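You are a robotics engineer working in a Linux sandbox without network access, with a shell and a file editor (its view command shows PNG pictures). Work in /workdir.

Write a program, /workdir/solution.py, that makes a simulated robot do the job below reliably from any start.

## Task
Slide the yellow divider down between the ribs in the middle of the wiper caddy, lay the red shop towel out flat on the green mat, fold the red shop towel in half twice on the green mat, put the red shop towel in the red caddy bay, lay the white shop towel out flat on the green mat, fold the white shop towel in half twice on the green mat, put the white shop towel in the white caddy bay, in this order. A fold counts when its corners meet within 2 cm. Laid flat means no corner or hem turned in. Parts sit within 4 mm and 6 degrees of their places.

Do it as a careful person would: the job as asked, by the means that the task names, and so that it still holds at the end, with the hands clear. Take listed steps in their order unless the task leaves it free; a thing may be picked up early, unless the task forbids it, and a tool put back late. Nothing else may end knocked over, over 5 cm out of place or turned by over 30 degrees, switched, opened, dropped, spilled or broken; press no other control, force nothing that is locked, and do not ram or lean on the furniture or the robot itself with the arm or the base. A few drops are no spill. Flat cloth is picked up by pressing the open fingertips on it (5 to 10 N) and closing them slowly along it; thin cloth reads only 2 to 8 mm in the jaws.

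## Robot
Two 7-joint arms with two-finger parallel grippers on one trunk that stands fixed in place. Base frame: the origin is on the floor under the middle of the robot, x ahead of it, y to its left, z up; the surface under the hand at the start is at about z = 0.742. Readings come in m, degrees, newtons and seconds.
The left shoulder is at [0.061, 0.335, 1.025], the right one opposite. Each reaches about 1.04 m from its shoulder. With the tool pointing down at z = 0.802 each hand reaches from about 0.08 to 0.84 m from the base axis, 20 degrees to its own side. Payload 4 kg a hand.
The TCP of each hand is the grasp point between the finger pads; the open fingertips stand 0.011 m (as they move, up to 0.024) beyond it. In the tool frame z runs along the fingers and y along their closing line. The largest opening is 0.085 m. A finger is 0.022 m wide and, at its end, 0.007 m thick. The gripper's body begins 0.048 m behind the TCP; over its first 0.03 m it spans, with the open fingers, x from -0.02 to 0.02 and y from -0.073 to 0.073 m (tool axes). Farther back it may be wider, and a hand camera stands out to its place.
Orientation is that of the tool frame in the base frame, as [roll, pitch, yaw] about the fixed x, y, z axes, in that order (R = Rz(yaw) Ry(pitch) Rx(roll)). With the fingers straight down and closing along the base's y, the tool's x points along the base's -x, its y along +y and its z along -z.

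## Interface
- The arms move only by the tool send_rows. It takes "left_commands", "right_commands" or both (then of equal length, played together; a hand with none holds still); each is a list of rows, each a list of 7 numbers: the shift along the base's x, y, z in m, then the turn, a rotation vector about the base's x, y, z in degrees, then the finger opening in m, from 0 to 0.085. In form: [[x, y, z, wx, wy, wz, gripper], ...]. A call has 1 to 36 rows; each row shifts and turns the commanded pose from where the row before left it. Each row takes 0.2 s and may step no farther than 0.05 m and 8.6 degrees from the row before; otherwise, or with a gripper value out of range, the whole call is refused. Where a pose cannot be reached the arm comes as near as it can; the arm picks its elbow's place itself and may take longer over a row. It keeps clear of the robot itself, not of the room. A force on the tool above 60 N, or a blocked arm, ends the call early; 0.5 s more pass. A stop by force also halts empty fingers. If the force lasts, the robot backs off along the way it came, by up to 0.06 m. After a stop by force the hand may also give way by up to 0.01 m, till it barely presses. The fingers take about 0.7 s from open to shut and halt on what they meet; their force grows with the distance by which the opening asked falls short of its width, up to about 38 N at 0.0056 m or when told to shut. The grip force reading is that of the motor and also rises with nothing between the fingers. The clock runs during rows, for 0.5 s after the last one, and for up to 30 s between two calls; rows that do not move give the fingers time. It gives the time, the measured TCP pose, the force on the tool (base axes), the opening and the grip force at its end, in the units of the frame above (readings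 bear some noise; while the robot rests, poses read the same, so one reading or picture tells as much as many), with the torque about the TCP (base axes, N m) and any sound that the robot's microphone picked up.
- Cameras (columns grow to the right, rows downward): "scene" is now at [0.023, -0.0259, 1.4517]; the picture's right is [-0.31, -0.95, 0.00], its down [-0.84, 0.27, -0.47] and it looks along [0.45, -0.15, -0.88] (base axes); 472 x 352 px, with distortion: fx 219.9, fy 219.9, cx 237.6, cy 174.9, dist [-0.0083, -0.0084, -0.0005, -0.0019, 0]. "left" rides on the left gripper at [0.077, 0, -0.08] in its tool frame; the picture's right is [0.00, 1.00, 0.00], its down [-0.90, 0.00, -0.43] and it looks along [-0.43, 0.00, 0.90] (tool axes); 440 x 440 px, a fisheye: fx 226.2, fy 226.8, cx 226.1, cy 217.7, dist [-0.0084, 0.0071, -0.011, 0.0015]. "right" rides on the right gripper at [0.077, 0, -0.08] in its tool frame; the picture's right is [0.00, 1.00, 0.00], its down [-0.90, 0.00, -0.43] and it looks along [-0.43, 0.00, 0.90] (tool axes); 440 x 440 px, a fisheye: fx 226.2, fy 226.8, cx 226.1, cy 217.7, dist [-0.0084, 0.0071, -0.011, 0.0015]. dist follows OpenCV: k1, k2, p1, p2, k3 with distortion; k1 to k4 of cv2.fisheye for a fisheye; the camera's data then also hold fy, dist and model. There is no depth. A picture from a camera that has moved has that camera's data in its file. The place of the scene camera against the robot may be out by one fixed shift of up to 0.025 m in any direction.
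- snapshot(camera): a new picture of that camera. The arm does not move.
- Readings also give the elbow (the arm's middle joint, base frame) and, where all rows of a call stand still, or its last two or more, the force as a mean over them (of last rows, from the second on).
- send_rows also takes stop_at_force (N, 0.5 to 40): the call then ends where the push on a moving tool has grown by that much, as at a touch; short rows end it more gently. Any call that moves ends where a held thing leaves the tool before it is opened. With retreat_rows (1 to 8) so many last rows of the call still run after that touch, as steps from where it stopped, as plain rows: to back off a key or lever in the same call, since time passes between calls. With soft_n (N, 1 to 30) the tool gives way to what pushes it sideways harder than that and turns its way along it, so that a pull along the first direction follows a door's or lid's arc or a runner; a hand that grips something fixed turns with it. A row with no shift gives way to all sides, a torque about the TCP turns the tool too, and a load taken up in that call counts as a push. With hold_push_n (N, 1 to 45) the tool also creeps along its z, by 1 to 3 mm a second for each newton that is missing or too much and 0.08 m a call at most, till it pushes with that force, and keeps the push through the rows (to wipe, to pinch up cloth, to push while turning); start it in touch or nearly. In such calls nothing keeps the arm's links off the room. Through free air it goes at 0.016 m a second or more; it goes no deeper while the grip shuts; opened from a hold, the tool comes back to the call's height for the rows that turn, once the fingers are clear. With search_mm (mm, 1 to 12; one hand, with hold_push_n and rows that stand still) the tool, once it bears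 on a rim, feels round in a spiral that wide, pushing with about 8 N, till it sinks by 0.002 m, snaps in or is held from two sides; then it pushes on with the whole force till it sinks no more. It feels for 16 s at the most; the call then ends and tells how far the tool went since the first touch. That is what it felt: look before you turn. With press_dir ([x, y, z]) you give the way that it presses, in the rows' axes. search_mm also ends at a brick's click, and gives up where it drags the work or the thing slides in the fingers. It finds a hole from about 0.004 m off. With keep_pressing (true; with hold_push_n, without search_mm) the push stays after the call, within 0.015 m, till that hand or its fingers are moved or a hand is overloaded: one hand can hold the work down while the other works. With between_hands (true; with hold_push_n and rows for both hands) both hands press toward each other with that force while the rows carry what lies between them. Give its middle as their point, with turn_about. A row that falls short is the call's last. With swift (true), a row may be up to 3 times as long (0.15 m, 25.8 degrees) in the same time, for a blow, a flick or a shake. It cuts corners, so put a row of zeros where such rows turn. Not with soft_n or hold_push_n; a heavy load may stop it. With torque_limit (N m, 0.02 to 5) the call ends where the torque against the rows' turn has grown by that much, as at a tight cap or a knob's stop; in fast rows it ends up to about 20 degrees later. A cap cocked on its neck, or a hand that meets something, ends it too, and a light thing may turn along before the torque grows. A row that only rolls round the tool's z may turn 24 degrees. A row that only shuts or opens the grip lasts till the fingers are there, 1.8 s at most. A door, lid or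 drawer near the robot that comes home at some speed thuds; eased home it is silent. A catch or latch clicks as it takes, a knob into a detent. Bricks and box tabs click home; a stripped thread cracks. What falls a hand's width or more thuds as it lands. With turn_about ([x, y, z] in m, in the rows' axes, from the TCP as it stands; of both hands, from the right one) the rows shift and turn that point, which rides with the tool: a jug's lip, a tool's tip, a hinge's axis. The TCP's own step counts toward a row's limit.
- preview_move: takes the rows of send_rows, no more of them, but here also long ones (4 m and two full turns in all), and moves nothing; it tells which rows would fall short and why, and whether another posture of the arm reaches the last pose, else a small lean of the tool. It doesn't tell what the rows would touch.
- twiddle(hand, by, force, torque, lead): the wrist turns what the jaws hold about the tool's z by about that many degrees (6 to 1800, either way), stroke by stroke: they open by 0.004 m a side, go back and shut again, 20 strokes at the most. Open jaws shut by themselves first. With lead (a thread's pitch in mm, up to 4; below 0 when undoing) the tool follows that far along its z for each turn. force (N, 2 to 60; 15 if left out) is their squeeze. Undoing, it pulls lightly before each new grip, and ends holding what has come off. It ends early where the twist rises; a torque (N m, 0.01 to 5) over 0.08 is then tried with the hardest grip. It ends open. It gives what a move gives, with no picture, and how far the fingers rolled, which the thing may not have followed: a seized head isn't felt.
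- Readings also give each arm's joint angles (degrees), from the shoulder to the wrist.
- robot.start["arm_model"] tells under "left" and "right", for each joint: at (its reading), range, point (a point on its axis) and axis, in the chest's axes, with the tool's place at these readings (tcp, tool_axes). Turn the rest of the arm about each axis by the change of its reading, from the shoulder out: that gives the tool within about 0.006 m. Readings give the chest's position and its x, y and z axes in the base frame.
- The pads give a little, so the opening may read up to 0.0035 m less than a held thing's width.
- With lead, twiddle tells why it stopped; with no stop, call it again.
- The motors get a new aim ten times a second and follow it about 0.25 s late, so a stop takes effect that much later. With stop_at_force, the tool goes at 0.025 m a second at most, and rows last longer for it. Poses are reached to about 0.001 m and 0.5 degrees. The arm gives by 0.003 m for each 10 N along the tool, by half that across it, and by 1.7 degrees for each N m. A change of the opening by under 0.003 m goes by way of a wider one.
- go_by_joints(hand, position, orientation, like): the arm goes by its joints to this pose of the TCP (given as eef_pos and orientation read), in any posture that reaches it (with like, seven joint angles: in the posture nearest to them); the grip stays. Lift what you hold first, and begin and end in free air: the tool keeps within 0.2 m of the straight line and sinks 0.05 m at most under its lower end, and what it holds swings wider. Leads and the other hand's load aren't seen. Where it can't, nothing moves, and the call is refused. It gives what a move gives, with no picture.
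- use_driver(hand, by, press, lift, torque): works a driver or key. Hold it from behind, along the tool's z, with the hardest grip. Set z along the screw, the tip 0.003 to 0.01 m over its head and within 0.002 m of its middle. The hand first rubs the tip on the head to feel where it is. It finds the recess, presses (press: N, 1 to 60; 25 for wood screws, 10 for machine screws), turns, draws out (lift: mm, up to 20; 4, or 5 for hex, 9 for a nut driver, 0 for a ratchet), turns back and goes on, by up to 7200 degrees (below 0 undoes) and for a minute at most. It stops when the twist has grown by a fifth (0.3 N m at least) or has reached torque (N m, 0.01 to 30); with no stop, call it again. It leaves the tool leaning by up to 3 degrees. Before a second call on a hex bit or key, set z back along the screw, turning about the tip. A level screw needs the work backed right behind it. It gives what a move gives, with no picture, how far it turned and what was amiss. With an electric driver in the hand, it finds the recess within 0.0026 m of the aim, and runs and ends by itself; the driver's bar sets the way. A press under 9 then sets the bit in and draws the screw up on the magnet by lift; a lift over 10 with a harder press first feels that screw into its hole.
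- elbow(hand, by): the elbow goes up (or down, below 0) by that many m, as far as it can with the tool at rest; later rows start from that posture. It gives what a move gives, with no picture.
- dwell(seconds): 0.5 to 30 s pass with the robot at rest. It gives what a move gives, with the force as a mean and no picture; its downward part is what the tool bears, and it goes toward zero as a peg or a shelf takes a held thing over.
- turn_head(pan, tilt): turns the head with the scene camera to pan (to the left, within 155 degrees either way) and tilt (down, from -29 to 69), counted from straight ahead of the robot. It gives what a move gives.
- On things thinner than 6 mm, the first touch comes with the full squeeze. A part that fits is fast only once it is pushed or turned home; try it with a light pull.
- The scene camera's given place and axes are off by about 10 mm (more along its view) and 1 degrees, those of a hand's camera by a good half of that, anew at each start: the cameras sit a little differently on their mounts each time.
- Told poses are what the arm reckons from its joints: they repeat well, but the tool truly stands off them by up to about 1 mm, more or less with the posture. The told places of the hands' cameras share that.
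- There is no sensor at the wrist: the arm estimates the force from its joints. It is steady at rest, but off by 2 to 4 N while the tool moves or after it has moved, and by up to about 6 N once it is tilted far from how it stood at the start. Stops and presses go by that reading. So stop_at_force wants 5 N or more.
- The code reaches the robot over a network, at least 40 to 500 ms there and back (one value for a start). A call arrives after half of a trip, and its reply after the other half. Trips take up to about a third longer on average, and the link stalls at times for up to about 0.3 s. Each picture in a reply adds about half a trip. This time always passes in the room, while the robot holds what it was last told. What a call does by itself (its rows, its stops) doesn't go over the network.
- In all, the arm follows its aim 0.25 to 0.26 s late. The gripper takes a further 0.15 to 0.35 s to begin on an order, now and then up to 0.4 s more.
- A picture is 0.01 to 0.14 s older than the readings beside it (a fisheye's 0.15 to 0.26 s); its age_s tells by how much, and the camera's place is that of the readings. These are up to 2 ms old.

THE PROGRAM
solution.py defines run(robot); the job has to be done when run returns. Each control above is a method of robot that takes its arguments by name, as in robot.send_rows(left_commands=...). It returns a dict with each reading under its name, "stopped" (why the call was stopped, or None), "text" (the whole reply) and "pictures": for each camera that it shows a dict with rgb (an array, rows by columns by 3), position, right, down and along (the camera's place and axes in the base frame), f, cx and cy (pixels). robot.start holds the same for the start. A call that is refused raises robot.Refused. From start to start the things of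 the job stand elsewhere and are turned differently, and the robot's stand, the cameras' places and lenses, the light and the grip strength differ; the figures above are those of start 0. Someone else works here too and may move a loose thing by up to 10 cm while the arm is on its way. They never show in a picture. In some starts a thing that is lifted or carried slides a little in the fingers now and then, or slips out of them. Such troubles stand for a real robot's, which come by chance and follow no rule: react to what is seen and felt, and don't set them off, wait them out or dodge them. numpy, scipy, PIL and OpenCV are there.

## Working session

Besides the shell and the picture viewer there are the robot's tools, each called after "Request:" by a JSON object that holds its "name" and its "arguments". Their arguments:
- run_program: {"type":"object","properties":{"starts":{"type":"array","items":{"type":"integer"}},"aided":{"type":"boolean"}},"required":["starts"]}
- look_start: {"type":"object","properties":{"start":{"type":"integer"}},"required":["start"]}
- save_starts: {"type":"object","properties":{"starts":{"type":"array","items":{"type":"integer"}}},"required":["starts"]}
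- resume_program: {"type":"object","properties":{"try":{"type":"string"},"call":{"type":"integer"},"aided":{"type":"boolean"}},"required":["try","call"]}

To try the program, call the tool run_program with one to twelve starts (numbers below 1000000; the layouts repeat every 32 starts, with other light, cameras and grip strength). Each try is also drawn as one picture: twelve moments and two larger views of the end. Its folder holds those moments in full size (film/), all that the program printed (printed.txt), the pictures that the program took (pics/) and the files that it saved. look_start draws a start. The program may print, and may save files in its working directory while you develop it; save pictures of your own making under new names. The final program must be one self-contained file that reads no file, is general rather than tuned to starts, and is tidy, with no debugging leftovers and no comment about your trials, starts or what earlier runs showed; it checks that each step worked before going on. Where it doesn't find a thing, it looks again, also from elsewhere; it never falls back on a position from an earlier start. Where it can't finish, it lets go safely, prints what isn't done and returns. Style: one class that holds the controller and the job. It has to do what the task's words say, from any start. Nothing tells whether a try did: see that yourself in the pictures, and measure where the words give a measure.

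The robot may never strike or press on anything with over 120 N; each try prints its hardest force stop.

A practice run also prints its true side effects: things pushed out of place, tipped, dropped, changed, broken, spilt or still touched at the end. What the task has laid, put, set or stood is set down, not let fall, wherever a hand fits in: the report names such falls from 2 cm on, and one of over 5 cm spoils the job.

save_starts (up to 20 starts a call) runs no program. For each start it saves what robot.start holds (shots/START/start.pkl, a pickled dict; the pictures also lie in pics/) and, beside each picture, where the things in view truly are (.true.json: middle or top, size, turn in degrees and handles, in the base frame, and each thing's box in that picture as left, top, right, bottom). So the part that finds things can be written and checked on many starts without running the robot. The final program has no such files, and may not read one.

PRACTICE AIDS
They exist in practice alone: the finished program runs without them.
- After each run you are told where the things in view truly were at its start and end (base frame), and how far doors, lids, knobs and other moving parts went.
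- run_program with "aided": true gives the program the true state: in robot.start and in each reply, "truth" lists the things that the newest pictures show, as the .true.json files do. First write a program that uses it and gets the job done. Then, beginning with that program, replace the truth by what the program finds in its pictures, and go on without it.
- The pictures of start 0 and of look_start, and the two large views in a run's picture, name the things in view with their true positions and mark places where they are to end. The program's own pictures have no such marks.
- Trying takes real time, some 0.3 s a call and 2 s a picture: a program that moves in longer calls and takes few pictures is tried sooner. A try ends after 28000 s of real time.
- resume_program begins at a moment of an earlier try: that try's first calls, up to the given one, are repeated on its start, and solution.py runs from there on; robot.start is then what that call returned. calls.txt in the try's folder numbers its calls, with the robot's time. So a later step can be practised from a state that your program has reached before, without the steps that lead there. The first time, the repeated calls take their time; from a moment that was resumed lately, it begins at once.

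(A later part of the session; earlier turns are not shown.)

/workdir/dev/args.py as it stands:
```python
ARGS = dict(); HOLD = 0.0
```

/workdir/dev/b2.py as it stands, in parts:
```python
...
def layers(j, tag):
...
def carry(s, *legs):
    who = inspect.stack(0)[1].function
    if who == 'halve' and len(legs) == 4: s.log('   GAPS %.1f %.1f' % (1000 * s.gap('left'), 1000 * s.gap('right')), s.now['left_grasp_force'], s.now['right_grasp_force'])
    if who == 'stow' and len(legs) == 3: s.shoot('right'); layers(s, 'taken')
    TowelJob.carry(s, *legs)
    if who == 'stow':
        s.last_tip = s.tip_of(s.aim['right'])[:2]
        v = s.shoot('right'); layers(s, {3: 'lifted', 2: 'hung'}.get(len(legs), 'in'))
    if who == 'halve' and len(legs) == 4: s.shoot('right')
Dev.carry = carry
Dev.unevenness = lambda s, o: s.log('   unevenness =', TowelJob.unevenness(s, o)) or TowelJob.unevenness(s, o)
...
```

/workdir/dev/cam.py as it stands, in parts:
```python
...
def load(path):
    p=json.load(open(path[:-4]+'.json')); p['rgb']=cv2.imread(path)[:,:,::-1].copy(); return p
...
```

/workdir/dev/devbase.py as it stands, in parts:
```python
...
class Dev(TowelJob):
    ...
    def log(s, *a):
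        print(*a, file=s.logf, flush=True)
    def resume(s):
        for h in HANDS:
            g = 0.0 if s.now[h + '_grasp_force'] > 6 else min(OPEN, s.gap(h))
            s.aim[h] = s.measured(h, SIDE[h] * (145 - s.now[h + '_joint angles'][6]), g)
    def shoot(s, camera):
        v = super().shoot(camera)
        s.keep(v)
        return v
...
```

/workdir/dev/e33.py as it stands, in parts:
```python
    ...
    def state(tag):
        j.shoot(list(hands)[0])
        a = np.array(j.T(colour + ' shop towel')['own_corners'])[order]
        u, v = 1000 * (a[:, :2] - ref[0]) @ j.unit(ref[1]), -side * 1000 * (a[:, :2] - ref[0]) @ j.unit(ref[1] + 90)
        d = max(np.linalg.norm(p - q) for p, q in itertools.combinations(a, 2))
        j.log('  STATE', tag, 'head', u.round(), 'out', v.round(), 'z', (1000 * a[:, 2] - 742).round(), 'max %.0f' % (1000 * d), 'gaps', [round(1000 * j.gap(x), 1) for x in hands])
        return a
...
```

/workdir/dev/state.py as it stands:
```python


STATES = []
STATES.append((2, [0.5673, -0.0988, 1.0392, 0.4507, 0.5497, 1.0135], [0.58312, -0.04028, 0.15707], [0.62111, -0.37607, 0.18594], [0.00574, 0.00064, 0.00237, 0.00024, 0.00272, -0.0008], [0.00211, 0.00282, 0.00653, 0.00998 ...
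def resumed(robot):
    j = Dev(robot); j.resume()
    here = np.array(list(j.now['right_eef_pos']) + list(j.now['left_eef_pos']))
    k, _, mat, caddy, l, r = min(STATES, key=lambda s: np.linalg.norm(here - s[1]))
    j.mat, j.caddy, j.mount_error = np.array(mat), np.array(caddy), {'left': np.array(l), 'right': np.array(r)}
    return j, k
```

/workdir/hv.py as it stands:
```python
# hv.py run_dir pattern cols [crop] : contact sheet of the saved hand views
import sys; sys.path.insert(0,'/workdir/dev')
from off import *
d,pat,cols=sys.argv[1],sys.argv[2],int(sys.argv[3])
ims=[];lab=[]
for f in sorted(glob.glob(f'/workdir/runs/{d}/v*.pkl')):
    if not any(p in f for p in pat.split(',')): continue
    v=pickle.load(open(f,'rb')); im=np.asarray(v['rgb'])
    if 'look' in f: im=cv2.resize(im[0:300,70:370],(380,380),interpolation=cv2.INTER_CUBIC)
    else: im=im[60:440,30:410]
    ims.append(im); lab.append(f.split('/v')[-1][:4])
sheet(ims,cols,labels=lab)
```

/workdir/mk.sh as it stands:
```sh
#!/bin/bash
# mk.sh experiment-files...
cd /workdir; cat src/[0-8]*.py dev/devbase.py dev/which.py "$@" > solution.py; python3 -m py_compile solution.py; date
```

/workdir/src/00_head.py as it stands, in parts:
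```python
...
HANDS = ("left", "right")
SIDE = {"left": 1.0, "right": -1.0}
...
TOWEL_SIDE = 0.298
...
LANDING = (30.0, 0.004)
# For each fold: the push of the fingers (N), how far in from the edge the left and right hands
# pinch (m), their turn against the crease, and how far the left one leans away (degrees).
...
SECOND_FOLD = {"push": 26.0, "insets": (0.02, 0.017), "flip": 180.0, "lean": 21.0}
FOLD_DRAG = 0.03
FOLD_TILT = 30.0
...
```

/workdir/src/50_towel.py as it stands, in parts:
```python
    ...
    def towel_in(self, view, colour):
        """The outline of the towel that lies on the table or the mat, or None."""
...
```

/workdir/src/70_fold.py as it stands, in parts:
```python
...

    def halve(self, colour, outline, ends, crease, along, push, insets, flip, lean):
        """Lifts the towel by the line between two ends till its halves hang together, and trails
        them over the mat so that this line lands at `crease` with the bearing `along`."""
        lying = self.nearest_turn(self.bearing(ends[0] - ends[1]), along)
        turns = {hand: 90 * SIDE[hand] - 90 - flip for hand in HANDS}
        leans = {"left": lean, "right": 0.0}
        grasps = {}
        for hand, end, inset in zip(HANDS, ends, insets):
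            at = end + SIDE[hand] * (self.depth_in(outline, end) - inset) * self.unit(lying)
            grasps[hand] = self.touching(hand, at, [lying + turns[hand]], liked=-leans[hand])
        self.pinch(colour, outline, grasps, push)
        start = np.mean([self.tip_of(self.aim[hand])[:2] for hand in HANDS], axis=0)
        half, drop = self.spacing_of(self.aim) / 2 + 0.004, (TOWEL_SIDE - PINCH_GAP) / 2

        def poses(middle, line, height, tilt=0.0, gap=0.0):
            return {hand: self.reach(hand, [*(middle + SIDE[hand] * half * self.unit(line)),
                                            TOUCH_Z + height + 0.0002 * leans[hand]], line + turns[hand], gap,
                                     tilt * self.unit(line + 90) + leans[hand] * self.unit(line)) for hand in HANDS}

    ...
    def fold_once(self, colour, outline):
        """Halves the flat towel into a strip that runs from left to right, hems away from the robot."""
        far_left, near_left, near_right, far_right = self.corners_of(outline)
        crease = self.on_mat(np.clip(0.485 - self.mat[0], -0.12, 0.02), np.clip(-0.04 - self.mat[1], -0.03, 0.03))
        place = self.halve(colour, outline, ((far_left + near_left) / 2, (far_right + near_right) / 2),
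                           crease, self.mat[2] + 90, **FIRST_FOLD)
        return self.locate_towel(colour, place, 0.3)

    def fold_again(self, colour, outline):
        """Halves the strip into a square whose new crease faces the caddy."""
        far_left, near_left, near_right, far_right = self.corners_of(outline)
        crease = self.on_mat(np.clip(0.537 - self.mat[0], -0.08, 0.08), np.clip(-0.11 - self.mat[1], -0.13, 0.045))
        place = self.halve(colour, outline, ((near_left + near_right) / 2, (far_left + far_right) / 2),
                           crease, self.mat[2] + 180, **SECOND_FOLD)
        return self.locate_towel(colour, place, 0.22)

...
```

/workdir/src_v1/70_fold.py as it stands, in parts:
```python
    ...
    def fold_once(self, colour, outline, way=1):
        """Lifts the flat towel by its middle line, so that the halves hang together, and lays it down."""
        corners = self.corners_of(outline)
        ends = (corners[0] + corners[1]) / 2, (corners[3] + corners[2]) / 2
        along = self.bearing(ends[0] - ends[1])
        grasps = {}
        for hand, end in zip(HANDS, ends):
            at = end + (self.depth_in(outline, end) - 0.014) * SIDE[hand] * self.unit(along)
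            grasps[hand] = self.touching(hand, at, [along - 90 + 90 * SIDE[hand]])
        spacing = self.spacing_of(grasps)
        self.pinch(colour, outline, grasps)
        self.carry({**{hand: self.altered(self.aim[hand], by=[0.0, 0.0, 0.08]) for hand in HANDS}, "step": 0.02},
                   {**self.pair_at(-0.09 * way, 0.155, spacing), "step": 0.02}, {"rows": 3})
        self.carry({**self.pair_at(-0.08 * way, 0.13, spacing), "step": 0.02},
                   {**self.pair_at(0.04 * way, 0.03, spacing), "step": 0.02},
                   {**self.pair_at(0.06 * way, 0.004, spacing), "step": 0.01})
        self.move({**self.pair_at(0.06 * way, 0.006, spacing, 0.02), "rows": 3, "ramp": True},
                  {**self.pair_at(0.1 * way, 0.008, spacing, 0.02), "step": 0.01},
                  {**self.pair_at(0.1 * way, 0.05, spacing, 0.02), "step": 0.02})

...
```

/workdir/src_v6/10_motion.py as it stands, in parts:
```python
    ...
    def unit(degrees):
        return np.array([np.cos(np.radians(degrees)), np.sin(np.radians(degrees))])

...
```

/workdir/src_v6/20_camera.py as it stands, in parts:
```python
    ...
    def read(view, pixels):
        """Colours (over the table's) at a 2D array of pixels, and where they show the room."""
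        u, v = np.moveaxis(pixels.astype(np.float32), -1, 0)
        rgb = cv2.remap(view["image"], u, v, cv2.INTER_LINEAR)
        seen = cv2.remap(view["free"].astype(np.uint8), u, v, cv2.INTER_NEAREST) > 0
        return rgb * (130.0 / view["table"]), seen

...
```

```bash
cd /workdir && python3 - <<'E'
p='src/00_head.py'; s=open(p).read()
a=s.index('# For each fold'); b=s.index('FOLD_DRAG')
s=s[:a]+'''# For each fold: the push of the fingers (N), how far in from the edge they pinch (m), the hands'
# turn against the crease, and how far the left and right ones lean apart (degrees).
FIRST_FOLD = {"push": 8.0, "inset": 0.014, "flip": 0.0, "leans": (0.0, 0.0)}
SECOND_FOLD = {"push": 12.0, "inset": 0.008, "flip": 180.0, "leans": (21.0, 15.0)}
# The first fold leaves this much of the lower hem bare, so that the fingers can bear on it.
BARE_HEM = 0.008
'''+s[b:]
open(p,'w').write(s)
p='src/70_fold.py'; s=open(p).read()
s=s.replace('push, insets, flip, lean):','push, inset, flip, leans):')
s=s.replace('leans = {"left": lean, "right": 0.0}','leans = dict(zip(HANDS, leans))')
s=s.replace('for hand, end, inset in zip(HANDS, ends, insets):','for hand, end in zip(HANDS, ends):')
s=s.replace('tilt * self.unit(line + 90) + leans[hand] * self.unit(line)) for hand in HANDS}','tilt * self.unit(line + 90) + SIDE[hand] * leans[hand] * self.unit(line))\n                    for hand in HANDS}')
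s=s.replace('''        place = self.halve(colour, outline, ((far_left + near_left) / 2, (far_right + near_right) / 2),
                           crease, self.mat[2] + 90, **FIRST_FOLD)''','''        share = 0.5 + BARE_HEM / 2 / TOWEL_SIDE
        ends = near_left + share * (far_left - near_left), near_right + share * (far_right - near_right)
        place = self.halve(colour, outline, ends, crease, self.mat[2] + 90, **FIRST_FOLD)''')
s=s.replace('''        place = self.halve(colour, outline, ((near_left + near_right) / 2, (far_left + far_right) / 2),
                           crease, self.mat[2] + 180, **SECOND_FOLD)''','''        ends = (near_left + near_right) / 2, (far_left + far_right) / 2
        place = self.halve(colour, outline, ends, crease, self.mat[2] + 180, **SECOND_FOLD)''')
open(p,'w').write(s)
p='dev/b2.py'; s=open(p).read()
s=s.replace("""    if who == 'stow' and len(legs) == 3""","""    if who == 'halve' and len(legs) == 4 and inspect.stack(0)[2].function == 'fold_again': s.shoot('right'); layers(s, 'pinched')
    if who == 'stow' and len(legs) == 3""")
s=s.replace("    if who == 'halve' and len(legs) == 4: s.shoot('right')\n","    if who == 'halve' and len(legs) == 4 and inspect.stack(0)[2].function == 'fold_again': s.shoot('right'); layers(s, 'hanging')\n")
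open(p,'w').write(s)
E
cat > dev/mkstate.py <<'E'
"""mkstate.py RUN CALL -> dev/state.py"""
import sys,glob,pickle,numpy as np
d,n=sys.argv[1],int(sys.argv[2])
f=[f for f in sorted(glob.glob(f'/workdir/runs/{d}/v*.pkl')) if int(f.split('/v')[-1][:4])<=n][-1]
v=pickle.load(open(f,'rb')); L=lambda a: None if a is None else np.round(a,5).tolist()
open('/workdir/dev/state.py','w').write(f'''

def resumed(robot):
    j = Dev(robot); j.resume()
    j.mat, j.caddy = np.array({L(v['mat'])}), np.array({L(v['caddy'])})
    j.mount_error = {{'left': np.array({L(v['mount']['left'])}), 'right': np.array({L(v['mount']['right'])})}}
    return j
''')
print(f)
E
cat > dev/e50.py <<'E'
def run(robot):
    j = resumed(robot); j.colour = colour = COLOUR
    try:
        o = j.towel_in(j.shoot('right'), colour); layers(j, 'flat')
        o = j.fold_again(colour, j.fold_once(colour, o))
    except Exception:
        j.log(traceback.format_exc())
E
echo "COLOUR='red'" > dev/args.py; python3 dev/mkstate.py 032_start2 98; ./mk.sh dev/state.py dev/b2.py dev/e50.py dev/args.py; python3 dev/mock.py runs/032_start2/v0098*
```

```text
/workdir/runs/032_start2/v0049_right_look.pkl
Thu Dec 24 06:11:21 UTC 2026Traceback (most recent call last):
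  File "/workdir/dev/mock.py", line 4, in <module>
    v = pickle.load(open(sys.argv[1], 'rb'))
                    ~~~~^^^^^^^^^^^^^^^^^^^
FileNotFoundError: [Errno 2] No such file or directory: 'runs/032_start2/v0098*'
```

```bash
cd /workdir && ls runs/032_start2 | head -30; tail -5 runs/032_start2/calls.txt | cut -c1-150; f=$(ls runs/032_start2/v*.pkl | tail -1); python3 dev/mock.py $f; cat dev/state.py; grep -n "PHASE flat" -B4 runs/070_start1/log.txt | cut -c1-100
```

```text
calls.txt
film
film.png
log.txt
pics
printed.txt
solution.py
v0002_right_look.pkl
v0008_right_look.pkl
v0010_left_still_there.pkl
v0016_right__phase.pkl
v0018_right__phase.pkl
v0022_right_look.pkl
v0024_left_still_there.pkl
v0030_right__phase.pkl
v0032_right__phase.pkl
v0036_right_look.pkl
v0038_right_still_there.pkl
v0043_right__phase.pkl
v0045_right__phase.pkl
v0049_right_look.pkl
136 348.2 s snapshot
137 350.0 s send_rows
138 351.7 s send_rows
139 355.7 s send_rows
140 355.8 s snapshot
Traceback (most recent call last):
  File "solution.py", line 1467, in run
    o = j.fold_again(colour, j.fold_once(colour, o))
                             ~~~~~~~~~~~^^^^^^^^^^^
  File "solution.py", line 1419, in f
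    try: r = base(s, *a, **k)
             ~~~~^^^^^^^^^^^^
  File "solution.py", line 1194, in fold_once
    far_left, near_left, near_right, far_right = self.corners_of(outline)
                                                 ~~~~~~~~~~~~~~~^^^^^^^^^
  File "solution.py", line 827, in corners_of
    hull = outline[cv2.convexHull(np.float32(outline * 1000), returnPoints=False)[:, 0]]
                                             ~~~~~~~~^~~~~~
1
mock time 0


def resumed(robot):
    j = Dev(robot); j.resume()
    j.mat, j.caddy = np.array([0.58312, -0.04028, 0.15707]), np.array([0.62111, -0.37607, 0.18594])
    j.mount_error = {'left': np.array([0.00574, 0.00064, 0.00237, 0.00024, 0.00272, -0.0008]), 'right': np.array([0.00211, 0.00282, 0.00653, 0.00998, -0.00151, 0.00939])}
    return j
94-[78] shoot right look
95-   TRUTH seen red [[0.338, 0.076, 0.743], [0.36, -0.225, 0.743], [0.654, -0.21, 0.743], [0.638, 0
96-   unevenness = 0.7316832913132528
97-   unevenness = 0.7316832913132528
98:   PHASE flat red t 176.8 sides [302. 294. 292. 300.] diag [426. 414.] z [1. 1. 1. 4.] top 0.75 o
--
230-[175] t=434.4 fly<look | l17 [0.4485, 0.5505, 1.012] F=[-0.6, 0.4, 0.3] gap=85.1 g=0.1 j7=125 | 
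231-[176] shoot right look
232-   TRUTH seen white [[0.35, -0.224, 0.743], [0.641, -0.216, 0.746], [0.634, 0.08, 0.743], [0.337
233-   unevenness = 0.7262661936220383
234:   PHASE flat white t 434.4 sides [291. 296. 297. 299.] diag [416. 421.] z [1. 4. 1. 2.] top 0.7
```

```bash
cd /workdir && python3 dev/mkstate.py 070_start1 78; ./mk.sh dev/state.py dev/b2.py dev/e50.py dev/args.py; python3 dev/mock.py runs/070_start1/v0078*; cat > ph.sh <<'E'
#!/bin/bash
cd /workdir; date; d=$(ls runs | tail -1 | cut -c1-3); for r in runs/${d}_*; do echo "== $r"; grep -h "${1:-PHASE\|TROUBLE\|DONE\|Error\|GAPS\|VAR}" $r/log.txt | cut -c4-${2:-130}; done
E
chmod +x ph.sh
```

```text
/workdir/runs/070_start1/v0078_right_look.pkl
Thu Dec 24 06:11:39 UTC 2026
5
mock time 61
```

Request:
{"name": "resume_program", "arguments": {"try": "070_start1", "call": 78, "aided": true}}

```text
start 1: the program ran to its end; ended at 259 s after 30 calls; force stops 0; side effects: none; picture: runs/071_start1/film.png
truly, at the start (base frame, m): yellow divider middle [0.764, -0.128, 0.774], turned -91.0 degrees; red shop towel middle [0.404, 0.232, 0.754], its own corners [[0.333, 0.3, 0.747], [0.352, 0.215, 0.766], [0.497, 0.167, 0.741], [0.465, 0.313, 0.741]], 27% lying open; green mat top [0.483, -0.09, 0.742], turned -90.0 degrees; red caddy bay top [0.62, -0.425, 0.744], turned -90.0 degrees; white shop towel middle [0.653, 0.291, 0.751], its own corners [[0.562, 0.201, 0.741], [0.713, 0.191, 0.741], [0.751, 0.347, 0.741], [0.627, 0.369, 0.76]], 33% lying open; white caddy bay top [0.42, -0.425, 0.744], turned -90.0 degrees; wiper caddy middle [0.52, -0.425, 0.762], turned -90.0 degrees; divider rest middle [0.764, -0.128, 0.751], turned -91.0 degrees
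truly, at the end (base frame, m): yellow divider middle [0.52, -0.424, 0.774], turned -90.0 degrees; red shop towel middle [0.539, -0.051, 0.748], its own corners [[0.618, 0.03, 0.743], [0.606, 0.025, 0.743], [0.592, 0.018, 0.743], [0.604, 0.023, 0.75]], 27% lying open; green mat top [0.483, -0.09, 0.742], turned -90.0 degrees; red caddy bay top [0.62, -0.425, 0.744], turned -90.0 degrees; white shop towel middle [0.653, 0.291, 0.751], its own corners [[0.562, 0.201, 0.741], [0.713, 0.191, 0.741], [0.751, 0.347, 0.741], [0.627, 0.37, 0.76]], 33% lying open; white caddy bay top [0.42, -0.425, 0.744], turned -90.0 degrees; divider rest middle [0.764, -0.128, 0.751], turned -91.0 degrees; wiper caddy middle [0.52, -0.425, 0.762], turned -90.0 degrees
```

```bash
cd /workdir && ./ph.sh; d=$(ls runs | tail -1); python3 hv.py $d carry,look 4
```

```text
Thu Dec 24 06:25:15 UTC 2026
== runs/071_start1
PHASE flat red t 0 sides [302. 294. 292. 300.] diag [426. 414.] z [1. 1. 1. 4.] top 0.75 open 0.99
GAPS 2.0 2.0 43.9 43.3
PHASE F1 max 14 x [ 8. -1. -9.  3.] y [-150. -148.  146.  152.] z [1. 3. 5. 1.] at [607. -44.] top 0.756 open 0.51 gap 85.1 85.
GAPS 2.0 2.6 43.7 43.5
PHASE pinched max 266 x [ 13.   2. -14.  -0.] y [-132. -129.  128.  134.] z [1. 3. 5. 1.] at [610. -41.] top 0.768 open 0.46 ga
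PHASE hanging max 37 x [  4. -15.  -3.  15.] y [ -4. -14.  13.   6.] z [25. 32. 31. 24.] at [606. 125.] top 0.921 open 0.08 gap
PHASE F2 max 29 x [  1. -13.  -1.  13.] y [ 1. -6. -1.  6.] z [1. 1. 8. 1.] at [605.  24.] top 0.766 open 0.27 gap 85.1 85.1
```

View /workdir/pics/m.png

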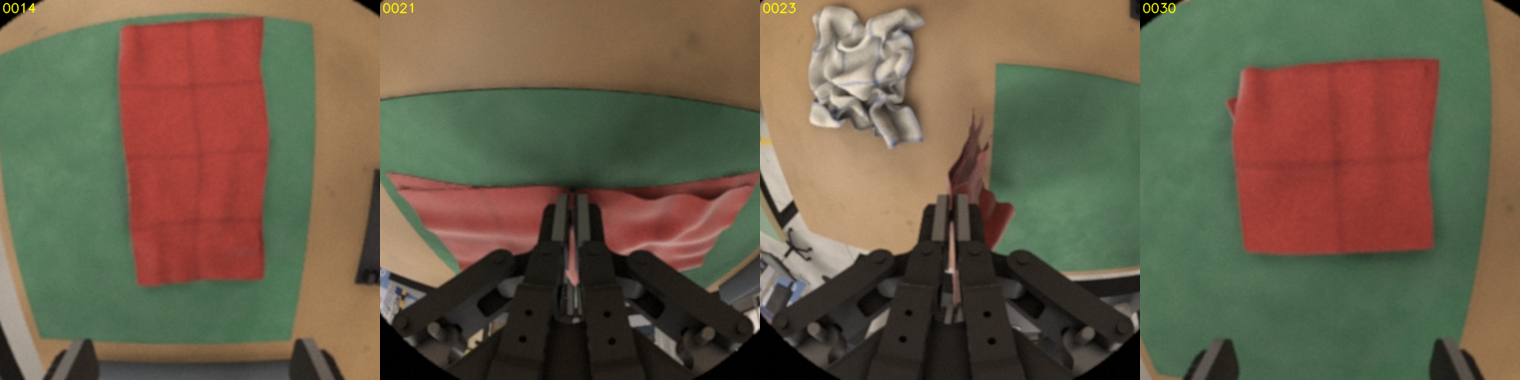

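```bash
cd /workdir && wc -l src/*.py && cat src/00_head.py src/10_motion.py
```

```text
   83 src/00_head.py
  172 src/10_motion.py
  153 src/20_camera.py
   90 src/30_mat.py
  100 src/40_divider.py
  170 src/41_divider.py
   86 src/50_towel.py
  290 src/60_spread.py
   96 src/70_fold.py
   56 src/80_job.py
    4 src/90_run.py
 1300 total
"""Fits the divider into the wiper caddy, then spreads, folds and stows both shop towels."""
import itertools

import cv2
import numpy as np
from scipy.ndimage import gaussian_filter1d
from scipy.optimize import least_squares
from scipy.spatial.transform import Rotation

HANDS = ("left", "right")
SIDE = {"left": 1.0, "right": -1.0}
OTHER = {"left": "right", "right": "left"}

# The robot (m). A pose is [x, y, z, yaw, lean x, lean y, opening]: the yaw turns the hand that
# points straight down, and the lean (degrees) tips its wrist toward +x or +y.
SHOULDER = np.array([0.06, 0.33, 1.025])
WRIST_TO_TCP = 0.31
WRIST_RANGE = (0.275, 0.718)
POINTING_DOWN = Rotation.from_euler("xyz", [180, 0, 180], degrees=True)
PARKED_JOINTS = [-30.0, 21.0, 0.0, 87.0, 0.0, 72.0, 120.0]
DOWN = [0.0, 0.0, -1.0]
OPEN = 0.085
FINGERTIP = 0.024
FINGER_WIDTH = 0.022

# The things (m).
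MAT_Z = 0.742
TABLE_Z = MAT_Z - 0.002
TRAVEL_Z = MAT_Z + 0.13
MAT_SIZE = np.array([0.365, 0.4])
TOWEL_SIDE = 0.298
TOUCH_Z = MAT_Z + FINGERTIP + 0.003
PINCH_GAP = 0.045
TAIL = 0.014
LANDING = (30.0, 0.004)
# For each fold: the push of the fingers (N), how far in from the edge they pinch (m), the hands'
# turn against the crease, and how far the left and right ones lean apart (degrees).
FIRST_FOLD = {"push": 8.0, "inset": 0.014, "flip": 0.0, "leans": (0.0, 0.0)}
SECOND_FOLD = {"push": 12.0, "inset": 0.008, "flip": 180.0, "leans": (21.0, 15.0)}
# The first fold leaves this much of the lower hem bare, so that the fingers can bear on it.
BARE_HEM = 0.008
FOLD_DRAG = 0.03
FOLD_TILT = 30.0
STOW_GAP = 0.04
STOW_BEYOND = 0.007
STOW_ASIDE = 0.012
STOW_DRIFT = 1.1
SQUEEZE_STEP = 0.005
DIVIDER_SIZE = np.array([0.194, 0.006, 0.06])
DIVIDER_CORNERS = np.array(list(itertools.product((-0.5, 0.5), repeat=3))) * DIVIDER_SIZE
# How freely a fit shifts (m) and turns (degrees) the divider on its length, thickness and height.
STANDING = np.array([0.03, 0.03, 0.0003, 0.2, 0.2, 10.0])
LYING = np.array([0.03, 0.001, 0.03, 0.3, 10.0, 0.3])
HELD = np.array([0.02, 0.003, 0.0001, 0.1, 0.05, 1.0])
SEATED = np.array([0.003, 0.0005, 0.02, 0.1, 3.0, 0.1])
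CADDY_FLOOR_Z = TABLE_Z + 0.004
CADDY_RIM_Z = TABLE_Z + 0.045
SEATED_Z = CADDY_FLOOR_Z + DIVIDER_SIZE[2] / 2
CADDY_SIZE = np.array([0.4, 0.204])
BAY_OFFSET = 0.1
LABEL_SIZE = np.array([0.165, 0.17])

# Colours as log(R/G) and log(B/G), counted from the table top's.
TABLE_TINT = np.array([0.2, -0.28])
TINTS = (("table", (0.0, 0.0)), ("green", (-0.57, 0.04)), ("red", (0.5, 0.22)),
         ("white", (-0.18, 0.26)), ("yellow", (0.03, -0.8)), ("yellow", (-0.17, -0.27)))


class TowelJob:
    """Moves the two arms, reads their cameras and does the job step by step.

    A step that goes wrong raises RuntimeError; the caller makes the hands safe and tries again.
    """

    def __init__(self, robot):
        self.robot = robot
        self.now = robot.start
        self.aim = {hand: self.measured(hand, 0.0, OPEN) for hand in HANDS}
        self.mount_error = {hand: np.zeros(6) for hand in HANDS}
        self.survey = []
        self.mat = None
        self.caddy = None

    # ------------------------------------------------------------------ poses

    @staticmethod
    def rotation(pose):
        lean = Rotation.from_rotvec([-pose[5], pose[4], 0.0], degrees=True)
        return lean * Rotation.from_euler("z", pose[3], degrees=True) * POINTING_DOWN

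    @staticmethod
    def unit(degrees):
        return np.array([np.cos(np.radians(degrees)), np.sin(np.radians(degrees))])

    @staticmethod
    def bearing(vector):
        return float(np.degrees(np.arctan2(vector[1], vector[0])))

    @staticmethod
    def nearest_turn(angle, to, period=360.0):
        return angle + period * np.round((to - angle) / period)

    @staticmethod
    def altered(pose, by=(0.0, 0.0, 0.0), z=None, gap=None):
        pose = np.array(pose, float)
        pose[:len(by)] += by
        if z is not None:
            pose[2] = z
        if gap is not None:
            pose[6] = gap
        return pose

    def pose_of(self, at, rotation, near_yaw, gap):
        up = -rotation.apply([0.0, 0.0, 1.0])
        lean = np.degrees(np.arccos(np.clip(up[2], -1, 1))) * up[:2] / (np.hypot(*up[:2]) + 1e-12)
        pose = np.r_[at, 0.0, lean, gap]
        yaw = (self.rotation(pose).inv() * rotation).as_rotvec(degrees=True)[2]
        pose[3] = self.nearest_turn(-yaw, near_yaw)
        return pose

    def measured(self, hand, near_yaw=None, gap=None):
        rotation = Rotation.from_euler("xyz", self.now[hand + "_orientation"], degrees=True)
        if near_yaw is None:
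            near_yaw, gap = self.aim[hand][3], self.aim[hand][6]
        return self.pose_of(self.now[hand + "_eef_pos"], rotation, near_yaw, gap)

    def shortfall(self, hand, pose):
        """The shift that brings the wrist of this pose into the range that the arm serves."""
        arm = pose[:3] - self.rotation(pose).apply([0.0, 0.0, WRIST_TO_TCP]) - SHOULDER * [1.0, SIDE[hand], 1.0]
        length = np.linalg.norm(arm)
        return arm * (np.clip(length, *WRIST_RANGE) / length - 1.0)

    def overreach(self, hand, pose):
        return np.linalg.norm(self.shortfall(hand, pose))

    def within_reach(self, hand, pose):
        shift = self.shortfall(hand, pose)
        return self.altered(pose, by=shift * max(1.0 - 0.006 / (np.linalg.norm(shift) + 1e-9), 0.0))

    def reach(self, hand, at, yaw, gap, lean=(0.0, 0.0), pivot=FINGERTIP):
        """An upright hand at `at`, leaned as far as it takes about a point `pivot` below its TCP."""
        inward = SHOULDER[:2] * [1.0, SIDE[hand]] - np.asarray(at[:2])
        inward /= np.linalg.norm(inward)
        poses = []
        for more in sorted(range(-20, 46), key=abs):
            pose = np.r_[at, yaw, lean + more * inward, gap]
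            pose[:3] -= self.rotation(pose).apply([0.0, 0.0, pivot]) + [0.0, 0.0, pivot]
            if not self.overreach(hand, pose):
                return pose
            poses.append(pose)
        return min(poses, key=lambda pose: self.overreach(hand, pose))

    def gap(self, hand):
        return self.now[hand + "_finger_gap"]

    def force(self, hand):
        return np.array(self.now[hand + "_wrist_force"])

    # ------------------------------------------------------------------ moving

    def plan(self, legs):
        """Cuts legs into rows of poses. A leg holds a pose for each hand that moves, and may hold
        `step` (m a row), `rows` (the least number) and `ramp` (the opening changes gradually)."""
        hands = [hand for hand in HANDS if any(hand in leg for leg in legs)]
        tracks = {hand: [self.aim[hand]] for hand in hands}
        for leg in legs:
            ends = {hand: (tracks[hand][-1], leg.get(hand, tracks[hand][-1])) for hand in hands}
            count = leg.get("rows", 1)
            for start, end in ends.values():
                turn = abs(end[3] - start[3]) + np.linalg.norm(end[4:6] - start[4:6])
                count = max(count, np.linalg.norm(end[:3] - start[:3]) / leg.get("step", 0.042),
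                            turn / 8.2)
            count = int(np.ceil(count))
            for hand, (start, end) in ends.items():
                for pose in np.linspace(start, end, count + 1)[1:]:
                    pose = self.within_reach(hand, pose) if hand in leg else pose
                    tracks[hand].append(pose if leg.get("ramp") else self.altered(pose, gap=end[6]))
        return tracks

    def rows_of(self, track):
        return [[*map(float, end[:3] - start[:3]),
                 *map(float, (self.rotation(end) * self.rotation(start).inv()).as_rotvec(degrees=True)),
                 float(np.clip(end[6], 0.0, OPEN))] for start, end in zip(track, track[1:])]

    def attempt(self, *legs, **options):
        """Plays the legs, and tells whether they were played to their end."""
        tracks = self.plan(legs)
        for first in range(0, len(next(iter(tracks.values()))) - 1, 36):
            parts = {hand: track[first:first + 37] for hand, track in tracks.items()}
            rows = {hand + "_commands": self.rows_of(part) for hand, part in parts.items()}
            self.now = self.robot.send_rows(**rows, **options)
            cut = bool(self.now["stopped"]) or "out of reach" in self.now["text"]
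            for hand, part in parts.items():
                self.follow(hand, part, cut, "hold_push_n" in options)
            if cut:
                return False
        return True

    def follow(self, hand, track, cut, pushed):
        """Keeps the aim in step with the robot's own commanded pose."""
        if cut:
            here = np.array(self.now[hand + "_eef_pos"])
            rotation = Rotation.from_euler("xyz", self.now[hand + "_orientation"], degrees=True)
            reached = min(track, key=lambda pose: np.linalg.norm(pose[:3] - here)
                          + 0.1 * (self.rotation(pose) * rotation.inv()).magnitude())
            self.aim[hand] = self.measured(hand, reached[3], reached[6])
            return
        self.aim[hand] = track[-1].copy()
        actual = self.measured(hand)
        if pushed:
            self.aim[hand][2] = actual[2] - 0.0008 * self.force(hand)[2]
        elif np.linalg.norm(self.force(hand)) < 3.5:
            if np.linalg.norm(actual[:3] - self.aim[hand][:3]) > 0.002:
                self.aim[hand][:3] = actual[:3]
            if np.linalg.norm(actual[3:6] - self.aim[hand][3:6]) > 0.8:
                self.aim[hand][3:6] = actual[3:6]

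    def move(self, *legs, **options):
        if not self.attempt(*legs, **options):
            raise RuntimeError(self.now["stopped"] or "a pose was out of reach")

    def parking(self, hand):
        """A pose out of the other arm's way."""
        return self.reach(hand, [0.45, 0.55 * SIDE[hand], MAT_Z + 0.27], 90.0 * SIDE[hand], OPEN)

    def unwind(self, hand):
        """Parks the hand by way of its joints, which brings the arm into its roomiest posture."""
        pose = self.parking(hand)
        orientation = self.rotation(pose).as_euler("xyz", degrees=True)
        try:
            self.now = self.robot.go_by_joints(hand=hand, position=pose[:3].tolist(),
                                               orientation=orientation.tolist(), like=PARKED_JOINTS)
        except self.robot.Refused:
            return
        self.aim[hand] = self.measured(hand, pose[3], self.aim[hand][6])

    def fly(self, settle=0, **goals):
        """Takes empty hands to their goals, rising clear of the things on the table first."""
        for last in (False, True):
            low = [hand for hand in goals if self.aim[hand][2] < TRAVEL_Z - 0.01]
            legs = [{hand: self.altered(self.aim[hand], z=TRAVEL_Z) for hand in low}] if low else []
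            legs.append({hand: self.altered(goal, z=max(goal[2], TRAVEL_Z)) for hand, goal in goals.items()})
            if any(goal[2] < TRAVEL_Z for goal in goals.values()):
                legs.append({**goals, "step": 0.03})
            if settle:
                legs.append({**goals, "rows": settle})
            if self.attempt(*legs):
                return
            if last or self.now["stopped"]:
                raise RuntimeError(self.now["stopped"] or "a pose was out of reach")
            self.attempt({hand: self.altered(self.aim[hand], z=max(self.aim[hand][2], TRAVEL_Z + 0.08))
                          for hand in goals})
            for hand in goals:
                self.unwind(hand)
```

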